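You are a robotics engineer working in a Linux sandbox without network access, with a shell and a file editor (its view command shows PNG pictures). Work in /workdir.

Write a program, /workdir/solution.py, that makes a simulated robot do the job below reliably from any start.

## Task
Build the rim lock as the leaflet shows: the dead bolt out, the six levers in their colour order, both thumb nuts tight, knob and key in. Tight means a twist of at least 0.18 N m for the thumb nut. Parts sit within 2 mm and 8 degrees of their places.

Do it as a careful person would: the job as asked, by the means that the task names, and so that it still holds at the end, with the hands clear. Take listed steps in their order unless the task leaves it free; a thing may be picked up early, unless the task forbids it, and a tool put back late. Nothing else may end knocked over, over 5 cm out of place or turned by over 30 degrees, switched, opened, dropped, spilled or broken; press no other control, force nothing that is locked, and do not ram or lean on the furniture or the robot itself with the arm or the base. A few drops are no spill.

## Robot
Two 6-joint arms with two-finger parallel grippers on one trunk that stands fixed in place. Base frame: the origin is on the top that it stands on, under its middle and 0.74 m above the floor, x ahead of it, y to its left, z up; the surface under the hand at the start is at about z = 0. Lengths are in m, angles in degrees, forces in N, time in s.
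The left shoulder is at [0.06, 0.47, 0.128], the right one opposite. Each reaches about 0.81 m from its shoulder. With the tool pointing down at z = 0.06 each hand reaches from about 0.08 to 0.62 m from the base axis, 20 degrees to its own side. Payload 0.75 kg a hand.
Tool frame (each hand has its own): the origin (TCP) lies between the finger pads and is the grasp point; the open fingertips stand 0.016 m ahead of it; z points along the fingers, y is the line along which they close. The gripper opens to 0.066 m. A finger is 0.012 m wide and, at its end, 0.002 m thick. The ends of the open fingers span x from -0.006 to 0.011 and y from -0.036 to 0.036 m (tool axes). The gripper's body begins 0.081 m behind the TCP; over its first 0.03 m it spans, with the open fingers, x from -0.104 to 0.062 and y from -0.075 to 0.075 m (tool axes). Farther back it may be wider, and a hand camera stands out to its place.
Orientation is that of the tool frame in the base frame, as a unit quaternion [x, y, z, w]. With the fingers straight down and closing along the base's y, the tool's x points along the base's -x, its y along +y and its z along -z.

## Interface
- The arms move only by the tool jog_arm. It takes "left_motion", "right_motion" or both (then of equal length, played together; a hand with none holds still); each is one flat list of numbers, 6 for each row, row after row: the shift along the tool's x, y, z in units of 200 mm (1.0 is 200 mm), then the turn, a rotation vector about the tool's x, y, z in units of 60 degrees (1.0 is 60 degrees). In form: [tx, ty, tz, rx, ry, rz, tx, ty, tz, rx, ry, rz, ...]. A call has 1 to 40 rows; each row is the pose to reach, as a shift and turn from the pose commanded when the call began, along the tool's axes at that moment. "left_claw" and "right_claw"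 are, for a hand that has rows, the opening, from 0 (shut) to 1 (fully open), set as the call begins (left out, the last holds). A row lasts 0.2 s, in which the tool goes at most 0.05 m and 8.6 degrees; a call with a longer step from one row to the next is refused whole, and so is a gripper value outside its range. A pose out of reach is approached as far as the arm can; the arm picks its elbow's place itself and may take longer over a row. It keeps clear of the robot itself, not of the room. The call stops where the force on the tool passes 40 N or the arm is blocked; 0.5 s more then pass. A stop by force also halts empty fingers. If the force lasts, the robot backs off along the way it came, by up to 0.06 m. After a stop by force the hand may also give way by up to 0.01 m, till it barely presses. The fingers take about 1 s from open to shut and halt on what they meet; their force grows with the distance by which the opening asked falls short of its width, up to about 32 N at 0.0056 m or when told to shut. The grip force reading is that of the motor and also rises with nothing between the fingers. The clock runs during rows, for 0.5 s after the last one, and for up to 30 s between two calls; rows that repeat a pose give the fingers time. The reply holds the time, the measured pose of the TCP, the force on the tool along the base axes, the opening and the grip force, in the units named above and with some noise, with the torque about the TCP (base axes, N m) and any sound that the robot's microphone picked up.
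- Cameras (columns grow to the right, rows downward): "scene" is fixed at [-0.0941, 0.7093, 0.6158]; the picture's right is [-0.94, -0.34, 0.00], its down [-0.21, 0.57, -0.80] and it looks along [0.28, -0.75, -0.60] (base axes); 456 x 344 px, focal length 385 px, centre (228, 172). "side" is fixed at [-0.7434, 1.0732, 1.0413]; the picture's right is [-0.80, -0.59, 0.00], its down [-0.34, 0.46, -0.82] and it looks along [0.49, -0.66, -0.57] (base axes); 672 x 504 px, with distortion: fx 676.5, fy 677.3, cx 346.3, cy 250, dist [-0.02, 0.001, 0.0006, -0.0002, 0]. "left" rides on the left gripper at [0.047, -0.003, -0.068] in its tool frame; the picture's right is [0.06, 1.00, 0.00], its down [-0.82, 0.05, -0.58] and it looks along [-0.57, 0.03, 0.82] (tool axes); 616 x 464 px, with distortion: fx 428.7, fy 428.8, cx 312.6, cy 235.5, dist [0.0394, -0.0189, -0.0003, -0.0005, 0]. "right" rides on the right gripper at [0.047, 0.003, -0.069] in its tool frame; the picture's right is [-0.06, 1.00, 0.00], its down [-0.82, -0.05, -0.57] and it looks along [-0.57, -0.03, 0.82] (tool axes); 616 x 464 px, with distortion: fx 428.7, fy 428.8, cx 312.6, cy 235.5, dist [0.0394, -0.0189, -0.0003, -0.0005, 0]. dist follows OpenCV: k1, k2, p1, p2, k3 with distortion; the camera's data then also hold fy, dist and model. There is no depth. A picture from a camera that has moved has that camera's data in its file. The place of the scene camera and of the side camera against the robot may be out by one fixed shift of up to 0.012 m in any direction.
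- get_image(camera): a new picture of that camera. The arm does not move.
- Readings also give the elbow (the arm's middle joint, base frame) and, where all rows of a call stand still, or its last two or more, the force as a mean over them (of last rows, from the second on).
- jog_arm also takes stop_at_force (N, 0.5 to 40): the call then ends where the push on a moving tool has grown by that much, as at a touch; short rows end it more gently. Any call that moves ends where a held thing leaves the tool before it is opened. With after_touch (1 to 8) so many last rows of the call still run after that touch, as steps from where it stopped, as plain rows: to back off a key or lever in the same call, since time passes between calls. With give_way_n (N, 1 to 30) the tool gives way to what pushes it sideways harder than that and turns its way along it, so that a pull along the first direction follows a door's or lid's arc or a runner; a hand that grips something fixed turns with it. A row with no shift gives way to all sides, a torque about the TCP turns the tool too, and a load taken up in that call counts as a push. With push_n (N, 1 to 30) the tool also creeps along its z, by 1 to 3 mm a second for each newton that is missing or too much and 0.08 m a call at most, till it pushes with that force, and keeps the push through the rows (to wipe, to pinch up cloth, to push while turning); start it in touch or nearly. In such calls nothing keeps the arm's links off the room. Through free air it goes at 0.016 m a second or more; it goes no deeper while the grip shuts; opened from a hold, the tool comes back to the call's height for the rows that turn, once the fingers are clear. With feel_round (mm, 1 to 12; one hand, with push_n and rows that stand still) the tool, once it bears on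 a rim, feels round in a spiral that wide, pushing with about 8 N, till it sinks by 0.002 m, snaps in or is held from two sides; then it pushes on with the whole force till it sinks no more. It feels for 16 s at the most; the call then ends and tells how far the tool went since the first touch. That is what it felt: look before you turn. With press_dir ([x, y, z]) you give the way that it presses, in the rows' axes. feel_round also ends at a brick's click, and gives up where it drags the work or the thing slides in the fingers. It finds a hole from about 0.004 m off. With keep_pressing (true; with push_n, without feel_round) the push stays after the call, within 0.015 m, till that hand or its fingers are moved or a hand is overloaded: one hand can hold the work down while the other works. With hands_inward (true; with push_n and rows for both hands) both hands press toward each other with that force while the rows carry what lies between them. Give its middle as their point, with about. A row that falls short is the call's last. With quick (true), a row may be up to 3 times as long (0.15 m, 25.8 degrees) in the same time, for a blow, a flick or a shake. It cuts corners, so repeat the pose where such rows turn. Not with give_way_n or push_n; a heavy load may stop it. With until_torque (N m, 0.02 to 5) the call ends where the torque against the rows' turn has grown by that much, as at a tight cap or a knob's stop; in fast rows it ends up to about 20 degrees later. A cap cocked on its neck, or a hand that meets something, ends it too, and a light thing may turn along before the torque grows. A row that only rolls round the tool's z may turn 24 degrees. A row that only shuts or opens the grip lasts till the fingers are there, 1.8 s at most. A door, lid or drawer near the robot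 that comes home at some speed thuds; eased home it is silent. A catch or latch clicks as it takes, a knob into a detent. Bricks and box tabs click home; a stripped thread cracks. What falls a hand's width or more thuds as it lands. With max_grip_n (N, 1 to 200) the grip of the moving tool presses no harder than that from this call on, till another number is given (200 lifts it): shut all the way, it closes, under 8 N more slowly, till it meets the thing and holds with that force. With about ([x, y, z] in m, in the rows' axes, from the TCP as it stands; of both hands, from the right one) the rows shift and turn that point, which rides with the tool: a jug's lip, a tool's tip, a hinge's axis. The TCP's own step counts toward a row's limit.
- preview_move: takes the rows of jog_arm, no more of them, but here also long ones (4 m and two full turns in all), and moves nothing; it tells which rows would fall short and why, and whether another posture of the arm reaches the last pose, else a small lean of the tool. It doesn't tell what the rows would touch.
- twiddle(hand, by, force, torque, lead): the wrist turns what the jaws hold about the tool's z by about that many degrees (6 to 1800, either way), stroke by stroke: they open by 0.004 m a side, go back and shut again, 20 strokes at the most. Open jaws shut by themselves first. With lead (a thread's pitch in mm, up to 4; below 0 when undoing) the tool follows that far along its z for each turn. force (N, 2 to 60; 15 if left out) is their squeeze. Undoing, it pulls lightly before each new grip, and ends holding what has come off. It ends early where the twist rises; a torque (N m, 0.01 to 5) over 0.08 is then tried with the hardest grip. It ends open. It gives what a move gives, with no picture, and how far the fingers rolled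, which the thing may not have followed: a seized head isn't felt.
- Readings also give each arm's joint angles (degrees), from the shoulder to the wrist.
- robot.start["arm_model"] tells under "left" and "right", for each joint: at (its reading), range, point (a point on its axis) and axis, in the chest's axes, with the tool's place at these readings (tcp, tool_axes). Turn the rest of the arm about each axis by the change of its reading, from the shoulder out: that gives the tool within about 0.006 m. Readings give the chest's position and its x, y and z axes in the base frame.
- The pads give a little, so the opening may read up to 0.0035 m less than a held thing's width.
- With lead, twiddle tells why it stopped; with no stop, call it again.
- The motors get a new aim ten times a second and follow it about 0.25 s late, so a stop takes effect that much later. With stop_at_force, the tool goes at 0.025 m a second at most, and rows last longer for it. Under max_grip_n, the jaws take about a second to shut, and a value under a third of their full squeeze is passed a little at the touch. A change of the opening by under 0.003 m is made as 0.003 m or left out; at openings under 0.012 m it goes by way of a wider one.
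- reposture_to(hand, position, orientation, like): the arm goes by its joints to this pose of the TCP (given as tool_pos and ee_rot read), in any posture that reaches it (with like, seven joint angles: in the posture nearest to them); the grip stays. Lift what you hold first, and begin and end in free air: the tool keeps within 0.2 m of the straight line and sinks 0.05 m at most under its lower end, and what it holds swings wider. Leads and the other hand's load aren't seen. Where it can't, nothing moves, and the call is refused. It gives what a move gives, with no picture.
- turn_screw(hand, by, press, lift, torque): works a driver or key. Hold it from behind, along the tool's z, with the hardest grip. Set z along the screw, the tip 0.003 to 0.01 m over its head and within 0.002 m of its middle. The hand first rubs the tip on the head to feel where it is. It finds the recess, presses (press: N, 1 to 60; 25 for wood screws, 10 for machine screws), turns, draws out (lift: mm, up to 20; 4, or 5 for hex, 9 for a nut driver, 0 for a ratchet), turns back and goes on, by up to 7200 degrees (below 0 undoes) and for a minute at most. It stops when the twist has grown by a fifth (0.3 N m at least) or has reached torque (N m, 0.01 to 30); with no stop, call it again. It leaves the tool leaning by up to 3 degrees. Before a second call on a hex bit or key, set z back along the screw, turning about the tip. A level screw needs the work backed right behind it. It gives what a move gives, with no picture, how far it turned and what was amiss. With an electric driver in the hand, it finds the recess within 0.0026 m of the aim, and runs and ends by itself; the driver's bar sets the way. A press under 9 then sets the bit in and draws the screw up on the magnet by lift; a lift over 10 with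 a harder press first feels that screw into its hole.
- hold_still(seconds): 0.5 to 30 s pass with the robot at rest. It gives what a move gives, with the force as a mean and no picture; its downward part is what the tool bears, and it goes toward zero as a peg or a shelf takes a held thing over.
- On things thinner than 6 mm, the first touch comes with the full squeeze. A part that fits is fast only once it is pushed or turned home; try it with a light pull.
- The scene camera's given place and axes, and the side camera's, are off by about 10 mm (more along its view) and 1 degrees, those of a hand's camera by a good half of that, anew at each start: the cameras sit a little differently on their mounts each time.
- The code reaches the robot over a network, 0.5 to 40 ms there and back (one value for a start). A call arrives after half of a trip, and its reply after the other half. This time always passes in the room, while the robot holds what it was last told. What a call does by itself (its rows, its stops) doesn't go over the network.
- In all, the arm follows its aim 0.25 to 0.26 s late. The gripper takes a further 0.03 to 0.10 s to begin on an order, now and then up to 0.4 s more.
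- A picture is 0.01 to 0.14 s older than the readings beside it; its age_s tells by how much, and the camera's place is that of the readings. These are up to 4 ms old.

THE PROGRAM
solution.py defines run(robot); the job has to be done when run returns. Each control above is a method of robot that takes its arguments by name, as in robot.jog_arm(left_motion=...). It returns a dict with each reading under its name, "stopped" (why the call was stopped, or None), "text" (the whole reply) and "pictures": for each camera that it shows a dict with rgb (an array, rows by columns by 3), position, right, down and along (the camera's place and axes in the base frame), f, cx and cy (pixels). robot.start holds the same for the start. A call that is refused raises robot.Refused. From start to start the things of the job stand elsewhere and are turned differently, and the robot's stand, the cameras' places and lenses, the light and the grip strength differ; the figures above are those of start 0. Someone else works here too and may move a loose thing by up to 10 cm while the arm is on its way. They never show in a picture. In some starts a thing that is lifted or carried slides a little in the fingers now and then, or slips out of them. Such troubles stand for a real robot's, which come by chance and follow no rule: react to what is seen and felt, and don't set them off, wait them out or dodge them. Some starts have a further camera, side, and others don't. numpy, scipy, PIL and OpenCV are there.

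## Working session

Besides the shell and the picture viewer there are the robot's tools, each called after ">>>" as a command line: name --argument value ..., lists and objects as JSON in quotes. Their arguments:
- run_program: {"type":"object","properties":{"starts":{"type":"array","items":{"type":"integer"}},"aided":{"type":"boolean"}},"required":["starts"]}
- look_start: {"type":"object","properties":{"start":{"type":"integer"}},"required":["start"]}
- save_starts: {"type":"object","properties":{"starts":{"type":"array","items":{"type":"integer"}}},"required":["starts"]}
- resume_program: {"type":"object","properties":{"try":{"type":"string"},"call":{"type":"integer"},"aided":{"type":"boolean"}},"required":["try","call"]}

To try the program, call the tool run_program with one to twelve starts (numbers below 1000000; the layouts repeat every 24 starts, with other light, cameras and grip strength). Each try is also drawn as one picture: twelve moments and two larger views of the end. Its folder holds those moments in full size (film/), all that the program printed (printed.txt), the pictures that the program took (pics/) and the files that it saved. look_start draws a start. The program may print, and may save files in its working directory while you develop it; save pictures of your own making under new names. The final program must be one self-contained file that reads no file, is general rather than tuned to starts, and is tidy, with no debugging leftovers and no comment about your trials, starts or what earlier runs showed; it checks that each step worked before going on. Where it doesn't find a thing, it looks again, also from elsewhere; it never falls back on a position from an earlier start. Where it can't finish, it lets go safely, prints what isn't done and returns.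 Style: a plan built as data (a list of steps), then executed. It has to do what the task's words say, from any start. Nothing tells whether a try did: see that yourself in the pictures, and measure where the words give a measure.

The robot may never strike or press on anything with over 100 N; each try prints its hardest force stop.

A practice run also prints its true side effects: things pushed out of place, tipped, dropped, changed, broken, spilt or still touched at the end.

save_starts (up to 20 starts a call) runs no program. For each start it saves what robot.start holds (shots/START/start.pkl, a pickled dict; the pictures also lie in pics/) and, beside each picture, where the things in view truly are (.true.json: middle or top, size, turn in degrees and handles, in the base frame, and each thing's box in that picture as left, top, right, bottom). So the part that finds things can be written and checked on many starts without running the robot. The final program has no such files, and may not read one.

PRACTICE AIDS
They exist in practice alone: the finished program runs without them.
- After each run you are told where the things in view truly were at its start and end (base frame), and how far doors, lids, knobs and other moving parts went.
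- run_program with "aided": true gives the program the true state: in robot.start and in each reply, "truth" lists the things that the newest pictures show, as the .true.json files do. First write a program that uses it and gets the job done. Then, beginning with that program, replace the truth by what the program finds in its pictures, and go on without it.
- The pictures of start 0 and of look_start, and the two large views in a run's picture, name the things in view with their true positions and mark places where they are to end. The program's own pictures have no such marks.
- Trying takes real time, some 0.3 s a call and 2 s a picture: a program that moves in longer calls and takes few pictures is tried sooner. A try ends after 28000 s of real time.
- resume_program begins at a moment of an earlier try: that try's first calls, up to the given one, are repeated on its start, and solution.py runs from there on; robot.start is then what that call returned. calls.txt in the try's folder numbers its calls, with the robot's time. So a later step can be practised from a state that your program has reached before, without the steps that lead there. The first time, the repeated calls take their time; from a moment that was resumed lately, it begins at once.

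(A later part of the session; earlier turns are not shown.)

```bash
cd /workdir && cat src/80_fitter* src/75_planner* src/65_kinds*
```

```text
# ---------------------------------------------------------------- handling parts

ARM_DOUBT = spread(0.8, 0.8, 0.8, 0.25, 0.25, 0.25)  # of a calibrated camera's place
CASE_PLAY = spread(0.8, 0.8, 0, 0, 0, 0.4)
PADS = at(PAD_MIDDLE, 0, FINGER_TIP - 3)
SLIDES = spread(1, 0.3, 0.8, 1, 3, 1), spread(4, 0.5, 4, 4, 14, 4)  # of a part between the pads: usual, and after a slip


def note(*words):
    pass


class Handler:
    """Takes parts up and puts them down, looking before and after."""

    def __init__(self, rig, bench):
        self.rig, self.bench, self.snagged = rig, bench, False

    def in_sight(self, view, *without):
        """What may hide a thing in this view, the part in the hand included."""
        arm, blockers = view.arm, view.blockers(self.rig.standing(*without))
        if arm.held and arm.held not in without:
            blockers.append((arm.held.shape, inv(arm.camera) @ arm.in_hand, 1.5))
        return blockers

    def landmark(self):
        """What shows of the case, with its cover once that is on, and the things that this stands for."""
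        case, cover = self.bench.case, self.bench.named("cover")[0]
        if cover.fitted:
            return Shape().add(case.shape).add(cover.shape), (case, cover)
        return case.shape, (case,)

    def set_by_case(self, view):
        """Sets the hand's place right by the case in a view; what is off in the level is partly put down to the case."""
        arm, case, (shape, things) = view.arm, self.bench.case, self.landmark()
        place, _, fit = view.observe(shape, case.place, ARM_DOUBT + CASE_PLAY, self.in_sight(view, *things))
        note("case", fit.score, fit.count, to_step(inv(case.place) @ place))
        if fit.score < 0.3 or fit.count < 40:
            return False
        seen = to_step(inv(case.place) @ inv(view.fix) @ place)
        shift = case.place @ from_step(seen * (0.6, 0.6, 0, 0, 0, 0.5)) @ inv(case.place)
        for thing in [case] + [part for part in self.bench.parts if part.fitted]:
            thing.place = shift @ thing.place
        arm.fix = view.fix = case.place @ inv(place) @ view.fix
        return True

    def look_at_part(self, view, part, doubt):
        """Refines the place of a part that lies somewhere; tells whether it showed there."""
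        place, cov, fit = view.observe(part.shape, part.place, part.cov + doubt, self.in_sight(view, part))
        note(part.name, fit.score, fit.count, to_step(inv(part.place) @ place))
        if fit.score > part.kind.plain:
            part.place, part.cov = place, cov
        return fit.score > part.kind.plain

    def look_in_hand(self, view):
        """Finds how the part sits between the fingers."""
        arm, part = view.arm, view.arm.held
        axes, blockers = carry(inv(arm.in_hand) @ PADS), view.blockers([])
        usual, slipped = (view.observe(part.shape, arm.hand @ arm.in_hand, part.cov + axes @ slide @ axes.T, blockers)
                          for slide in SLIDES)
        best = slipped if slipped[2].score > usual[2].score + 0.06 else usual
        if best[2].score < part.kind.plain + 0.1:
            for angle, depth in itertools.product((-40, -20, 0, 20, 40), (0, 5)):
                guess = arm.hand @ PADS @ at(0, 0, depth) @ ry(angle) @ inv(PADS) @ arm.in_hand
                other = view.observe(part.shape, guess, part.cov + axes @ SLIDES[1] @ axes.T, blockers)
                best = other if other[2].score > best[2].score + 0.1 else best
        place, cov, fit = best
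        note("in hand", usual[2].score, slipped[2].score, fit.score, fit.count, to_step(inv(PADS) @ inv(arm.hand) @ place @ inv(arm.in_hand) @ PADS))
        if fit.score > 0.7 * part.kind.plain:
            arm.in_hand, part.cov = inv(arm.hand) @ place, cov

    def check_hold(self, arm):
        if arm.width < arm.hold_width - min(3, arm.hold_width / 2):
            raise Snag(f"the {arm.held.name} slipped")

    def take(self, part, move):
        arm, grip = move.arm, move.grip
        turned = inv(part.place) @ move.take.place
        arm.take_aim()
        self.rig.travel(arm, move.take.place @ grip.place @ at(0, 0, -HOVER), move.take.opening)
        part.sure, before = False, part.place
        if not self.look_at_part(self.rig.picture(arm), part, ARM_DOUBT):
            raise Snag(f"the {part.name} is not where it was")
        goal, tips = part.place @ turned @ grip.place, at(PAD_MIDDLE, 0, FINGER_TIP)
        arm.glide(goal @ at(0, 0, -14))
        arm.settle(goal @ at(0, 0, -14) @ tips, tips, (2, 1.3, 4, 2, 2, 2), goes=3)
        arm.glide(goal @ at(0, 0, -2.5))
        arm.settle(goal @ tips, tips, (1.3, 1.5, 0.7, 1.5, 2, 1.5))
        miss = arm.miss(goal @ tips, tips)
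        note("before grip", miss)
        if np.linalg.norm(miss[:3]) > 4:
            raise Snag(f"the fingers did not get to the {part.name}")
        arm.work_fingers(0)
        note("after grip", arm.miss(goal @ tips, tips), arm.width)
        if not -4.5 < arm.width - grip.width < 2 or arm.width < 1.5:
            arm.work_fingers(move.take.opening)
            raise Snag(f"the fingers did not close on the {part.name} as they should")
        arm.held, arm.in_hand, arm.hold_width = part, inv(arm.hand) @ part.place @ turned, arm.width
        off = (inv(grip.place) @ inv(arm.in_hand))[1, 3]
        arm.in_hand, part.cov = at(0, off, 0) @ arm.in_hand, spread(.3, .3, .3, .5, .5, .5)
        arm.doubt_sag(0.2)
        arm.glide(raised(arm.hand, 30), pace=0.2)
        self.check_hold(arm)

    def lower(self, arm, goal, tip, start, end, play, enough):
        """Feels a frame on the hand down onto a goal, from one height to another; tells whether it got near enough."""
        height, stalls = -arm.miss(goal, tip)[2], 0
        while height > end + (enough if stalls else 0.7) and stalls < 5:
            stride = 3.0 if height > start - 4 or stalls else 6.0
            arm.nudge(raised(goal, max(end - 0.5 - stalls, height - stride)), tip, (*play[:2], 0.5, 1, 1, play[2]), free=False)
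            if stalls > 1:
                arm.stir(tip, (0.2 + 0.6 * stalls) * np.array([1, 1, play[2]]))
            self.check_hold(arm)
            last, height = height, -arm.miss(goal, tip)[2]
            note("  lower", stalls, arm.miss(goal, tip), arm.force)
            stalls = 0 if last - height > 1 else stalls + 1
        return height < end + enough

    def let_go(self, arm, opening, place):
        arm.work_fingers(opening)
        arm.held.place, arm.held = place, None
        arm.doubt_sag(0.2)

    def back_off(self, arm):
        arm.glide(arm.hand @ at(0, 0, -HOVER - 5))

    def held_grip(self, arm):
        return Grip(inv(arm.in_hand), round(arm.hold_width + 1), 0)

    def set_down(self, arm):
        """Puts the part in the hand on a free spot of the table, as upright as it can."""
        part = arm.held
        self.look_in_hand(self.rig.picture(arm))
        planner, grip = Planner(self.rig, self.bench, part), self.held_grip(arm)
        leave = planner.leave(arm, grip, planner.resting_places(arm, grip), 5)
        if leave is None:
            raise Lost(f"there is no place to put the {part.name} down")
        note("set down", to_step(leave.place), lean(leave.place), leave.drop, 180 - lean(leave.place @ grip.place))
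        self.rig.travel(arm, raised(leave.place, 20) @ grip.place)
        self.check_hold(arm)
        goal = at(*leave.place[:3, 3])
        tip = arm.in_hand @ inv(leave.place) @ goal
        arm.glide(raised(goal, leave.drop + 6) @ inv(tip))
        self.lower(arm, goal, tip, 6, leave.drop - 1.5, (3, 3, 5), 4)
        self.let_go(arm, leave.opening + 4, leave.place)
        self.back_off(arm)


# ---------------------------------------------------------------- choosing grips

HOVER = 35  # from so far back the hand looks at what it is about to take
Reach = collections.namedtuple("Reach", "cost place opening drop")  # place: of the part, turned to suit the grip
Move = collections.namedtuple("Move", "cost arm grip take leave")


def posture_cost(arm, hand):
    """How awkward a pose of the hand is; None if the arm cannot work there."""
    tilt = 180 - lean(hand)
    q = arm.joints_for(hand) if tilt < 58 else None
    room = arm.room_at(q)
    if room < 4 or arm.room_at(arm.joints_for(raised(hand, 45))) < 2:
        return None
    return (tilt / 30) ** 2 + max(0, 1 - room / 25) + (max(0, 70 - q[2]) / 30) ** 2 + abs(q[5]) / 400


class Planner:
    """Chooses the arm and the grip with which a part can be both taken where it is and left somewhere else."""

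    def __init__(self, rig, bench, part):
        self.rig, self.bench, self.part = rig, bench, part
        self.rooms = {arm: rig.room(arm, part) for arm in rig.arms}

    def ranked(self, arm, grip, places):
        costs = [(posture_cost(arm, place @ grip.place), extra, place) for extra, place in places]
        return sorted([(cost + extra, place) for cost, extra, place in costs if cost is not None], key=lambda c: c[0])

    def best(self, arm, grip, ranked, margins, drops):
        """The cheapest of the ranked places at which the hand, opened by one of the margins, has room."""
        room, best = self.rooms[arm], None
        for cost, place in ranked:
            for (k, margin), drop in itertools.product(enumerate(margins), drops):
                opening, hand = min(FULL_OPENING, grip.width + 2 * margin), raised(place, drop) @ grip.place
                least = cost + 0.4 * k + 0.25 * drop
                if best and least >= best.cost:
                    continue
                gap = room.gap(hand_bulk(opening), hand)
                total = least + 0.5 * max(0, 3 - gap)
                ways = raised(hand, 15), raised(hand, 40), hand @ at(0, 0, -HOVER)
                if gap > 0.5 and (not best or total < best.cost) and all(room.gap(hand_bulk(opening), h) > 0.5 for h in ways):
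                    best = Reach(total, place, opening, drop)
        return best

    def leave(self, arm, grip, targets, most_drop):
        drops = [drop for drop in (0, 1.5, 3, 5, 7, 9.5) if drop <= most_drop]
        return self.best(arm, grip, self.ranked(arm, grip, targets), (3, 2), drops)

    def plan(self, grips, targets, most_drop):
        """The best Move, or None; targets gives (cost, place) for all places where a grip may leave the part."""
        sources, options, best = [(0, self.part.place @ twin) for twin in self.part.kind.twins], [], None
        for arm, grip in itertools.product(self.rig.arms, grips):
            takes = self.ranked(arm, grip, sources)
            places = takes and targets(arm, grip)
            if places:
                options.append((grip.cost + takes[0][0] + min(cost for cost, _ in places), arm, grip, takes, places))
        for least, arm, grip, takes, places in sorted(options, key=lambda option: option[0]):
            if best and least >= best.cost:
                break
            take = self.best(arm, grip, takes, (7, 4.5, 2.5), [0])
            leave = take and self.leave(arm, grip, places, most_drop)
            if leave and (not best or grip.cost + take.cost + leave.cost < best.cost):
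                best = Move(grip.cost + take.cost + leave.cost, arm, grip, take, leave)
        return best

    def free_spots(self):
        """Points on the table between the boards that are far from everything, as (cost, point)."""
        fixed = [self.bench.jig, *self.bench.boards]
        table = ConvexHull(np.vstack([apply(thing.place, thing.shape.hull)[:, :2] for thing in fixed])).equations
        things = [thing for thing in self.rig.standing(self.part) if thing.name != "stand"]
        post, spots = Shape().rod(0, 0, 0.5, 1, 40), []
        for x, y in itertools.product(range(100, 401, 15), range(-330, 331, 15)):
            if (table @ (x, y, 1)).max() < -10:
                gap = min(thing.shape.gap(post, inv(thing.place) @ at(x, y, 0)) for thing in things)
                spots.append((max(0, 50 - gap + self.part.kind.size / 2) / 15 + np.hypot(x - 260, y) / 300, gap, (x, y)))
        chosen = []
        for cost, gap, point in sorted(spots):
            if gap > self.part.kind.size / 2 + 8 and all(np.hypot(*np.subtract(point, p)) > 50 for _, p in chosen):
                chosen.append((cost, point))
        return chosen[:8]

    def resting_places(self, arm, grip):
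        """Where a grip can put the part on the table so that it stands, or else lies a quarter turn nearer to that."""
        kind, options = self.part.kind, []
        for pitch in range(-50, 51, 5):
            turned = pose(ry(pitch) @ rx(180) @ inv(grip.place), (0, 0, 0))
            if lean(turned) <= kind.topple:
                options.append((2 * lean(turned) / kind.topple + (pitch / 30) ** 2, turned))
            elif lean(self.part.place) > 115 and abs(lean(turned) - 88) < 9:
                options.append((10 + abs(lean(turned) - 88) / 4, turned))
        places = []
        for (cost, turned), (extra, point) in itertools.product(sorted(options, key=lambda o: o[0])[:4], self.free_spots):
            hull = apply(turned, kind.shape.hull)
            middle = at(*-hull.mean(axis=0)[:2], -hull[:, 2].min()) @ turned
            places += [(cost + extra, at(*point, 0) @ spin @ middle) for spin in spins(45)]
        return places
# ---------------------------------------------------------------- the kinds of parts

class Grip:
    """Where the hand is in a part's axes, how wide the part is there, and how little that is liked."""

    def __init__(self, place, width, cost):
        self.place, self.width, self.cost = place, width, cost


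def grips(point, width, depth, azimuths, pitches=(0,), pad=PAD_MIDDLE, cost=0.0):
    """Grips on a point of a part that lies this far behind the fingertips."""
    return [Grip(at(*point) @ rz(azimuth) @ ry(pitch) @ rx(180) @ at(-pad, 0, depth - FINGER_TIP), width, cost)
            for azimuth in azimuths for pitch in pitches]


def spins(step):
    return [rz(angle) for angle in range(0, 360, step)]


class Rest:
    """A way for a part to lie, at any heading: by itself, or leaning on something."""

    def __init__(self, tilt=0, rolls=(0,), period=360, leaning=False):
        self.turns = [rz(yaw) @ rx(tilt) @ rz(roll) for roll in rolls for yaw in range(0, period, 15)]
        self.leaning = leaning


class Kind:
    """A shape with its grips, the turns that leave it as it is, the ways it may lie, and a patch of its colour."""

    def __init__(self, shape, grips, tint, twins=(np.eye(4),), rests=(Rest(),), patch=None, plain=0.45, topple=8):
        self.shape, self.tint, self.twins, self.rests = shape, np.array(tint), twins, rests
        self.plain = plain  # how well it matches a picture at the least
        self.topple = topple  # how far it may lean when it is let go, and yet come to stand
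        self.grips = [grip for grip in grips if shape.gap(hand_bulk(grip.width + 2), grip.place) > 0]
        self.patch = shape.corners[0] if patch is None else patch
        self.size = np.linalg.norm(np.ptp(shape.hull, axis=0))


class Part(Thing):
    def __init__(self, name, kind):
        super().__init__(name, kind.shape)
        self.kind, self.cov, self.sure, self.fitted = kind, None, False, False


LEVER_TINTS = {"red": (0.95, -0.1, -0.35), "white": (0.05, -0.05, 0.55), "blue": (-0.35, 0.55, 0),
               "black": (0.05, 0, -0.5), "green": (-0.75, -0.5, 0.15), "purple": (0.45, 0.55, -0.15)}
ROUND = range(0, 360, 15)
ANY_PITCH = range(-180, 180, 10)


def kinds():
    patch = np.c_[rectangle(10, 19, -8, 8), np.full(4, LEVER_THICKNESS)]
    lever = lever_shape(), grips((49, 0, 1.25), 24, 2.5, (0, 180)) + grips((14, 0, 1.25), 24, 2.5, (0, 180), cost=1)
    flip = at(0, 0, 8.5) @ rx(180)
    return {
        **{colour + " lever": Kind(*lever, tint, patch=patch) for colour, tint in LEVER_TINTS.items()},
        "dead bolt": Kind(dead_bolt_shape(), grips((29, 0, 14.5), 21.4, 3, (0, 180)), (0, 0, 0)),
        "key bush": Kind(ring_shape(6.96, 2.3, 0, 8.5), grips((0, 0, 5), 13.9, 2.5, [0], ANY_PITCH), (0.7, -0.6, -0.3),
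                         spins(15) + [spin @ flip for spin in spins(15)],
                         [Rest(period=1), Rest(90, period=180), Rest(50, leaning=True)], topple=30),
        "packing washer": Kind(ring_shape(8, 3.34, 0, 2.5), grips((0, 0, 1.25), 16, 2, [0]), (0, 0, 0), spins(15), [Rest(period=1)]),
        "latch": Kind(latch_shape(), grips((15, 0, 16), 26, 2.2, (0, 180)), (0.2, -1, 0)),
        "latch spring": Kind(spring_shape(), grips((0, 0, 0), 9, 2, [0]), (0, 0, 0),
                             [spin @ rx(roll) for spin in spins(180) for roll in (0, -12, 12)], [Rest(period=180)], plain=0.3),
        "follower": Kind(follower_shape(), grips((0, 0, 18), 16.5, 3, ROUND, ANY_PITCH), (-0.05, 0.05, 0),
                         rests=[Rest(), Rest(180), Rest(90, [4]), Rest(90, [176]), Rest(120, [90]),
                                Rest(90, (45, 90, 135), leaning=True), Rest(60, (0, 90, 180), leaning=True)]),
        "cover": Kind(cover_shape(), [grip for a in ROUND for grip in grips((*FOLLOWER_HOLE, 9), 28, 3.5, [a],
                                                                           cost=3 * abs(np.sin(np.radians(a))))], (0, 0, 0)),
        "thumb nut": Kind(nut_shape(), grips((0, 0, 8), 24.9, 3, [0], ANY_PITCH, pad=0), (0.2, -1, 0), spins(15),
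                          [Rest(period=1), Rest(180, period=1), Rest(90)] + [Rest(a, leaning=True) for a in (30, 60, 120, 150)],
                          topple=35),
        "key": Kind(key_shape(), grips((0, 0, 48), 4.1, 5, (90, -90), (0, 15)), (0, 0, 0)),
        "knob": Kind(knob_shape(), grips((0, 0, 58), 39.8, 4, ROUND, range(-36, 60, 12)), (0, 0, -1), spins(90),
                     [Rest(period=90), Rest(73, (0, 45)), Rest(60, leaning=True), Rest(85, leaning=True)]),
    }
```

```bash
cd /workdir && cat src/70_bench* src/60_rig*
```

```text
# ---------------------------------------------------------------- the bench

SURVEY = [((170, 20), 90, -12, 310), ((170, 0), 0, 5, 290), ((170, 0), 190, 0, 300), ((340, 130), 150, -10, 320),
          ((370, 380), 120, -20, 330), ((260, 330), 160, -20, 330), ((220, 230), 80, -15, 320),
          ((40, 150), 30, -20, 330), ((70, 290), -20, -22, 330)]  # left hand: aim, azimuth, pitch, distance
CASE_VIEWS = [(90, 10, 220), (150, 0, 230), (130, -25, 200), (60, -20, 190), (30, -10, 230), (-30, 0, 250)]
TABLE_GRID = [(x, y * (-1) ** k, 0) for k, x in enumerate((10, 150, 290, 420)) for y in range(-450, 451, 150)]
LEVER_HOMES = [at(x, y, 8) for x in (19.9, -77.8) for y in (57.8, 0, -57.8)]
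HOMES = {"dead bolt": at(-35.1, -56, 8), "latch": at(-34.2, 0, 8), "key": at(-5.2, 62, 0),
         "packing washer": at(61.8, 62, 8), "latch spring": at(71, -56, 4.5)}
AT_HOME = spread(1.5, 1.5, 0.5, 0.4, 0.4, 2)
Match = collections.namedtuple("Match", "kind place cov merit evidence")


def level(place, height):
    return at(*place[:2, 3], height) @ rz(heading(place))


class Bench:
    """Finds out where things are, and keeps the arms calibrated against those that are fixed."""

    def __init__(self, rig, names):
        self.rig, self.sightings, self.grey, self.duds = rig, [], {}, []
        table = kinds()
        self.parts = [Part(name, table[name]) for name in names]
        self.case, self.easel = Thing("case", jig_shape().add(case_shape())), Thing("leaflet", leaflet_shape())
        self.jig = Thing("jig", jig_shape())
        self.boards = [Thing("parts board", parts_board_shape()), Thing("lever board", board_shape(218.7, 178.9)),
                       Thing("cover block", board_shape(150, 110)), Thing("peg strip", strip_shape())]
        rig.things += [self.case, self.jig, self.easel, *self.boards, *self.parts]

    def named(self, name):
        return [part for part in self.parts if part.name.endswith(name)]

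    def survey(self):
        rig = self.rig
        for arm in rig.arms:
            rig.find_camera(arm, View(rig.robot.start["pictures"][arm.side], arm))
            arm.take_aim()
        views = self.sweep_room()
        for view in views:
            rig.find_camera(view.arm, view)
        self.find_case(views)
        self.find_fixtures(views)
        rig.cruise = CRUISE + 25
        for arm in rig.arms[::-1]:
            side = np.sign(SHOULDER[arm.side][1])
            for azimuth, pitch, distance in CASE_VIEWS:
                view = rig.look(self.case.place[:3, 3] - [0, 0, 12], distance, [arm], [azimuth * side], [pitch])
                if view:
                    self.sight(view, self.case, self.case.shape, spread(3, 3, 3, 1, 1, 1))
                    views.append(view)
        self.jig.place, self.case.shape = self.case.place, case_shape()
        self.house(views)
        self.search([part for part in self.parts if part.place is None], views)
        rig.cruise = CRUISE

    def sweep_room(self):
        views = []
        for arm in self.rig.arms:
            side = np.sign(SHOULDER[arm.side][1])
            views += [self.rig.look((x, y * side, 0), distance, [arm], [azimuth * side], [pitch])
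                      for (x, y), azimuth, pitch, distance in SURVEY]
        return [view for view in views if view]

    def take_in(self, view, thing, fit, weight=1.0):
        in_hand = view.arm.camera @ fit.place
        self.sightings.append((view.arm, view.q, thing, in_hand, weight * with_slack(fit.info, in_hand)))
        calibrate(self.rig.arms, list({sighting[2]: 0 for sighting in self.sightings}), self.sightings)

    def sight(self, view, thing, shape, cov, weight=1.0):
        blockers = view.blockers(self.rig.standing(thing, *self.parts))
        if view.shows(shape, thing.place, blockers) > 0.3:
            fit = view.locate(shape, thing.place, cov, blockers)
            if fit.score > 0.45:
                self.take_in(view, thing, fit, weight)

    def find_case(self, views):
        shape = self.case.shape
        for view in views:
            if view.arm in self.grey:
                self.sight(view, self.case, shape, spread(8, 8, 8, 3, 3, 3))
                continue
            middle = view.ground(view.centre - [0, 70], CASE_HEIGHT)
            fit = view.hunt(shape, [at(*middle) @ spin for spin in spins(6)], 100, 2.5, spread(10, 10, 10, 4, 4, 4),
                            self.rig.standing(self.case))
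            if fit.score > 0.45 and view.share(shape, fit) > 0.5:
                self.grey[view.arm] = view.tint(apply(view.camera @ fit.place @ at(0, 0, FLOOR),
                                                      np.c_[rectangle(-40, 40, -25, 25), np.zeros(4)]))
                if self.case.place is None:
                    self.case.place = level(view.camera @ fit.place, CASE_HEIGHT)
                self.take_in(view, self.case, fit)
        if len(self.grey) < 2:
            raise Snag("the case was not seen by both hands")

    def find_board(self, chart, views, board, homes):
        """Finds a board by its outline, and tells which way round it lies by the parts that it carries."""
        load, places = Shape(), []
        for part, home in homes:
            load.add(part.shape, home)
        laden = Shape().add(board.shape).add(load)
        for _, place in chart.sweep(board.shape, [at(*chart.centre) @ spin for spin in spins(3)], 400, keep=1):
            if len(places) < 4 and all(np.linalg.norm((place - other)[:2, 3]) > 15 for other in places):
                places += [place, place @ rz(180)]

        def merit(place):
            near = [(view, view.blockers(self.rig.standing(*self.parts))) for view in views]
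            fits = [view.fit(laden, inv(view.camera) @ place, spread(3, 3, 2, .5, .5, 2), blockers, 9)
                    for view, blockers in near if view.shows(board.shape, place, blockers) > 0.3]
            return sum(fit.score * fit.count for fit in fits) / (1 + sum(fit.count for fit in fits))
        place = max(places, key=merit)
        if merit(place) < 0.3:
            raise Snag(f"the {board.name} was not found")
        board.place = place
        for view in views:
            # a board's edges are blunt, and say less than the parts on it
            self.sight(view, board, board.shape, spread(3, 3, 1, .3, .3, 1.5), weight=0.01)
            if homes:
                self.sight(view, board, load, spread(3, 3, 2, .5, .5, 1.5), weight=0.5)

    def find_fixtures(self, views):
        """The boards, and the leaflet, which faces the case."""
        chart = Chart(views, (180, 0, BOARD_HEIGHT), 520, 3, self.rig.standing(), bold=3)
        for board, homes in self.homes(self.named("lever")):
            self.find_board(chart, views, board, homes)
        behind = level(self.case.place @ at(0, 250, 0), 0)
        chart = Chart(views, behind[:3, 3], 400, 3, self.rig.standing(), bold=3)
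        self.easel.place = chart.sweep(leaflet_shape(10), [behind @ rz(a) for a in np.arange(-30, 30, 1.5)], 160)[0][1]

    def homes(self, levers):
        return zip(self.boards, [[(self.named(name)[0], home) for name, home in HOMES.items()],
                                 list(zip(levers, LEVER_HOMES)), [(self.named("cover")[0], at(0, 0, 10))], []])

    def house(self, views):
        """Puts down the parts that have a home as lying there; each is looked at again before it is taken."""
        for board, homes in self.homes(self.by_colour(views, self.named("lever"))):
            for part, home in homes:
                part.place, part.cov, part.sure = board.place @ home, AT_HOME, True

    def tint(self, views, kind, place):
        """The colour of a part's patch against that of the case, in each view that shows it."""
        patch = apply(place, kind.patch)
        return [view.tint(patch) - self.grey[view.arm] for view in views
                if view.clear(apply(inv(view.camera), patch), view.blockers([])).mean() > 0.7]

    def by_colour(self, views, levers):
        """The levers in the order of their homes."""
        tints = np.array([np.mean(self.tint(views, levers[0].kind, self.boards[1].place @ home) or [np.zeros(3)], axis=0)
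                          for home in LEVER_HOMES])
        return min(itertools.permutations(levers),
                   key=lambda order: np.sum((tints - [lever.kind.tint for lever in order]) ** 2))

    def support(self, point):
        """The height of what a part rests on at this point."""
        inside = [np.abs(apply(inv(board.place), point)[:2]) < board.shape.hull[:, :2].max(axis=0) for board in self.boards]
        return BOARD_HEIGHT * np.all(inside, axis=1).any()

    def bed(self, part):
        """Lets a part that seems to float or to be sunk a little rest on what is under it."""
        if min(lean(part.place), 180 - lean(part.place)) < 7:
            middle = part.shape.hull.mean(axis=0)
            turned = rz(heading(part.place)) @ rx(180 * (lean(part.place) > 90))
            part.place = at(*apply(part.place, middle)) @ turned @ at(*-middle)
            part.cov = carry(at(*middle)) @ spread(1, 1, 0.5, 0.3, 0.3, 2) @ carry(at(*middle)).T
        hull = apply(part.place, part.shape.hull)
        afloat = hull[:, 2].min() - np.array([0, self.support(hull.mean(axis=0))])
        part.place = raised(part.place, -np.clip(afloat[np.abs(afloat).argmin()], -5, 3))

    def likeness(self, views, kind, place):
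        """How well the colour at a place fits a kind, from 0 to 1."""
        misses = [(tint - kind.tint) / (0.15, 0.3, 0.9) for tint in self.tint(views, kind, place)]
        return max([1 / (1 + 0.1 * (miss @ miss) ** 2) for miss in misses], default=0.5)

    def guess(self, view, pixel, kind, rest, known):
        """The best fit of a kind that lies in a given way at a spot in a view."""
        places = []
        for turned in rest.turns:
            middle = apply(turned, kind.patch).mean(axis=0)
            height = middle[2] - apply(turned, kind.shape.hull)[:, 2].min()
            point = view.ground(pixel, height + self.support(view.ground(pixel, height + BOARD_HEIGHT)))
            places.append(at(*(point - middle)) @ turned)
        cell = max(1.3 * np.linalg.norm(point - view.camera[:3, 3]) / view.focal[0], kind.size / 70)
        return view.hunt(kind.shape, places, 8 + 0.35 * kind.size, cell, spread(3, 3, 3, 6, 6, 6), known, tries=2)

    def confirm(self, views, kind, place, rest, known):
        """Refines a guess in all views that show it."""
        middle = at(*kind.patch.mean(axis=0))
        axes = carry(middle) @ carry(pose(inv(place), (0, 0, 0)))
        cov = axes @ spread(5, 5, 5, *[10 if rest.leaning else 3] * 2, 10) @ axes.T
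        sights = [(view, view.blockers(known)) for view in views]
        sights = [(view, blockers) for view, blockers in sights if view.shows(kind.shape, place, blockers) > 0.5]
        for _ in range(2):
            rows, cov = [(0.2, 0.3, 0)], cov + spread(1, 1, 1, 1, 1, 3)
            for view, blockers in sights:
                *belief, fit = view.observe(kind.shape, place, cov + spread(.4, .4, .4, .2, .2, .2), blockers)
                rows.append(((330 / np.linalg.norm(fit.place[:3, 3])) ** 3, fit.score, fit.evidence))
                if fit.score > 0.35:
                    place, cov = belief
        weights, scores, evidence = np.array(rows).T
        hull = apply(place, kind.shape.hull)
        low = hull[hull[:, 2].argmin()]
        afloat = min(abs(low[2] - height) for height in (0, self.support(low), self.support(hull.mean(axis=0))))
        likely = self.likeness(views, kind, place) / (1 + (afloat / (12 if rest.leaning else 8)) ** 2)
        merit = likely * (weights @ scores) / weights.sum()
        return Match(kind, place, cov, merit, likely * (weights @ evidence) * (0.8 if rest.leaning else 1))

    def identify(self, views, view, pixel, kind, known):
        """The best match for a kind at a spot in one of the views, or None."""
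        fits = [(self.guess(view, pixel, kind, rest, known), rest) for rest in kind.rests]
        fits = [(fit, rest) for fit, rest in fits if fit.score * self.likeness([view], kind, view.camera @ fit.place) > 0.2]
        views, best = sorted(views, key=lambda other: other is not view), max([fit.evidence for fit, _ in fits], default=0)
        matches = [self.confirm(views, kind, view.camera @ fit.place, rest, known)
                   for fit, rest in fits if fit.evidence > 0.6 * best]
        return max(matches, key=lambda match: match.evidence, default=None)

    def search(self, parts, views, hint=None):
        """Finds these parts among the spots that nothing known explains; those that are not found lose their places."""
        known, matches = self.rig.standing(*parts), []
        spots = [(*spot, view) for view in views for spot in view.spots(known, self.boards)]
        if hint is not None:
            spots += [(np.inf, view.project(apply(inv(view.camera), hint)), view) for view in views]
        for _, pixel, view in sorted(spots, key=lambda spot: -spot[0])[:30]:
            sure = [part for part, match in self.assign(parts, matches).items() if match.merit > 0.55]
            if view.clear(apply(inv(view.camera), view.ground(pixel[None])), view.blockers(sure, 8)[1:])[0]:
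                kinds_left = {part.kind: 0 for part in parts if part not in sure}
                matches += filter(None, [self.identify(views, view, pixel, kind, known + sure) for kind in kinds_left])
        return self.assign(parts, matches)

    def inspect(self, part):
        """Looks at a part from close by and from two sides; tells whether it is there."""
        point, views = apply(part.place, part.kind.patch).mean(axis=0), []
        for _ in range(3):
            views += filter(None, [self.rig.look(point, 130 + part.kind.size, unlike=views)])
            match = len(views) > 1 and self.search([part], views, point).get(part)
            note("inspect", part.name, len(views), match and match.merit, match and to_step(part.place))
            if match and match.merit > part.kind.plain:
                self.bed(part)
                return True
        self.duds.append((part.kind, point))
        part.place = None
        return False

    def find(self, part):
        """Finds a part where it was last seen, else round about there, else anywhere."""
        last, self.duds = part.place, []
        if last is not None and self.inspect(part):
            return
        wide = [[(*last[:2, 3], 0)] * 3] if last is not None else []
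        for points in wide + [None, TABLE_GRID]:
            views = [] if points else self.sweep_room()
            for point in points or []:
                views += filter(None, [self.rig.look(point, 250, unlike=views[-2:] if points is not TABLE_GRID else ())])
            for _ in range(3):
                self.search([other for other in self.parts if other.place is None], views)
                if part.place is None:
                    break
                if self.inspect(part):
                    return
        raise Lost(f"the {part.name} was not found")

    def assign(self, parts, matches):
        """Gives the parts the best matches that do not overlap."""
        placed = {}
        for part in parts:
            part.place = None
        for match in sorted(matches, key=lambda match: -match.merit):
            wanted = [part for part in parts if part.kind is match.kind and part.place is None]
            free = all(part.shape.gap(match.kind.shape, inv(part.place) @ match.place) > -3 for part in placed)
            point = apply(match.place, match.kind.patch).mean(axis=0)
            dud = any(kind is match.kind and np.linalg.norm(point - spot) < 12 for kind, spot in self.duds)
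            if match.merit > 0.3 and wanted and free and not dud:
                wanted[0].place, wanted[0].cov, placed[wanted[0]] = match.place, match.cov, match
        return placed
# ---------------------------------------------------------------- the robot in its room

CRUISE, HIGH_CRUISE = 78, 170  # the hand and its load travel above these: over all parts, and before the survey
PARK = {"left": at(200, 340, 230) @ DOWN, "right": at(200, -340, 230) @ DOWN}


class Thing:
    def __init__(self, name, shape, place=None):
        self.name, self.shape, self.place = name, shape, place


class Rig:
    """Both arms with their cameras, what stands round them, and the ways between."""

    def __init__(self, robot):
        self.robot = robot
        self.arms = [Arm(self, side) for side in SHOULDER]
        self.things = [Thing("stand", stand_bulk(), np.eye(4))]
        self.cruise = HIGH_CRUISE
        for arm in self.arms:
            arm.read(robot.start)

    def call(self, name, **arguments):
        try:
            reply = getattr(self.robot, name)(**arguments)
        except self.robot.Refused as refusal:
            raise Snag(f"{name} was refused: {refusal}")
        for arm in self.arms:
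            arm.read(reply)
        return reply

    def picture(self, arm):
        return View(self.robot.get_image(camera=arm.side)["pictures"][arm.side], arm)

    def find_camera(self, arm, view):
        """Learns from the fingers in a picture where the camera sits in the hand."""
        shape = fingers_shape(view.width)
        if arm.camera_cov is None:
            arm.camera = inv(tool_pose(arm.side, view.q)) @ view.given
            starts = [place for depth in range(-16, 17, 4)
                      for _, place in view.slide(shape, at(0, 0, depth) @ inv(arm.camera), 70)]
            fits = [view.fit(shape, start, spread(3, 3, 3, .5, .5, .5), reach=8) for start in starts]
            fit, cov = max(fits, key=lambda fit: fit.score), spread(5, 5, 5, .5, .5, .5)
        else:
            cov = arm.camera_cov + spread(.1, .1, .1, .02, .02, .02)
            fit = view.fit(shape, inv(arm.camera), cov, reach=3)
        if fit.score > 0.5:
            arm.camera, arm.camera_cov = inv(fit.place), np.linalg.inv(np.linalg.inv(cov) + fit.info)

    def standing(self, *without):
        """The things whose places are known and that no hand holds."""
        without += tuple(arm.held for arm in self.arms)
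        return [thing for thing in self.things if thing.place is not None and thing not in without]

    def room(self, arm, *without):
        """All that this arm must keep clear of, as one shape; the other hand counts as parked."""
        shape = Shape()
        for thing in self.standing(*without):
            shape.add(thing.shape, thing.place, edges=False)
        return shape.add(hand_bulk(FULL_OPENING), PARK[self.other(arm).side], edges=False)

    def other(self, arm):
        return self.arms[arm is self.arms[0]]

    def route(self, arm, start, goal, room, load):
        """Postures that lead up, across and down from one pose of the hand to another; None if there is no way."""
        def lowest(hand):
            return apply(hand, load.hull)[:, 2].min()

        step = to_step(inv(start) @ goal)
        near = np.linalg.norm((goal - start)[:2, 3]) < 40 and np.linalg.norm(step[3:]) < 25
        floor = min(lowest(start), lowest(goal))
        for level in (floor if near else max(floor, self.cruise)) + np.array([0, 15, 35, 65, 100, 150]):
            over = [raised(end, max(0, level - lowest(end))) for end in (start, goal)]
            up, down = line(start, over[0]), [over[1]] + line(over[1], goal)
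            postures = [arm.joints_for(hand) for hand in up + down]
            if min(map(arm.room_at, postures)) < min(1, arm.room_at(arm.q) - 3):
                continue
            a, b = postures[len(up) - 1:len(up) + 1]
            count = int(np.abs((b - a) * [2, 2, 2, 1, 1, 0.6]).max() / 5) + 2
            across = [arm.fix @ arm.chain(q)[-1] for q in np.linspace(a, b, count)]
            if (all(room.gap(load, hand) > 7 and lowest(hand) > level - 12 for hand in across)
                    and all(room.gap(load, hand) > min(0, room.gap(load, start)) - 1 for hand in up[:-1] + down[1:-1])):
                return postures
        return None

    def way(self, arm, goal, opening=None):
        """A free route from where the hand is, by way of open ground if need be; None if there is none."""
        load = Shape().add(hand_bulk(round(max(arm.width, opening or 0))))
        if arm.held:
            load.add(arm.held.shape, arm.in_hand, edges=False)
        room, middle = self.room(arm), at(220, SHOULDER[arm.side][1] / 3, 220) @ DOWN
        for stops in ([], [PARK[arm.side]], [middle]):
            stops = [arm.hand, *stops, goal]
            legs = [self.route(arm, a, b, room, load) for a, b in zip(stops, stops[1:])]
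            if None not in legs:
                return sum(legs, [])
        return None

    def travel(self, arm, goal, opening=None):
        if goal is not PARK[arm.side]:
            self.park(self.other(arm))
        arm.fix = np.eye(4)
        path = self.way(arm, goal, opening)
        if path is None:
            raise Snag("there is no free way for the " + arm.side + " hand")
        arm.follow(path, opening=opening)
        arm.check_arrival()

    def park(self, arm):
        if np.linalg.norm((arm.hand - PARK[arm.side])[:3, 3]) > 40:
            self.travel(arm, PARK[arm.side])

    def look(self, point, distance, arms=None, azimuths=range(0, 360, 30), pitches=(-10, 15), unlike=()):
        """Takes a picture of a point from a free pose, if it can from a direction unlike those of earlier views."""
        point, options = np.array(point, float), []
        for arm in arms or self.arms:
            room, load = self.room(arm), hand_bulk(FULL_OPENING)
            for azimuth, pitch, extra in itertools.product(azimuths, pitches, (0, 30, 70, 120)):
                hand = rz(azimuth) @ ry(pitch) @ rx(180)
                ray = (hand @ arm.camera)[:3, :3] @ unit(np.array([0, -0.17, 1]))
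                eye = point - ray * (distance + extra)
                hand = at(*(eye - (hand @ arm.camera)[:3, 3])) @ hand
                q = arm.joints_for(hand)
                if arm.room_at(q) > 6 and q[2] > 25:
                    alike = max([ray @ unit(point - view.camera[:3, 3]) for view in unlike], default=0)
                    cost = np.abs(q - arm.q).max() / 200 + extra / 60 + 8 * max(0, alike - 0.6) + abs(q[2] - 100) / 100
                    options.append((cost, arm, hand, eye, room, load))
        for _, arm, hand, eye, room, load in sorted(options, key=lambda option: option[0]):
            hidden = room.hides(eye, point[None] + 25 * unit(eye - point))[0]
            if not hidden and room.gap(load, hand) > 12 and self.way(arm, hand, FULL_OPENING):
                self.travel(arm, hand, None if arm.held else FULL_OPENING)
                return self.picture(arm)
        return None
```

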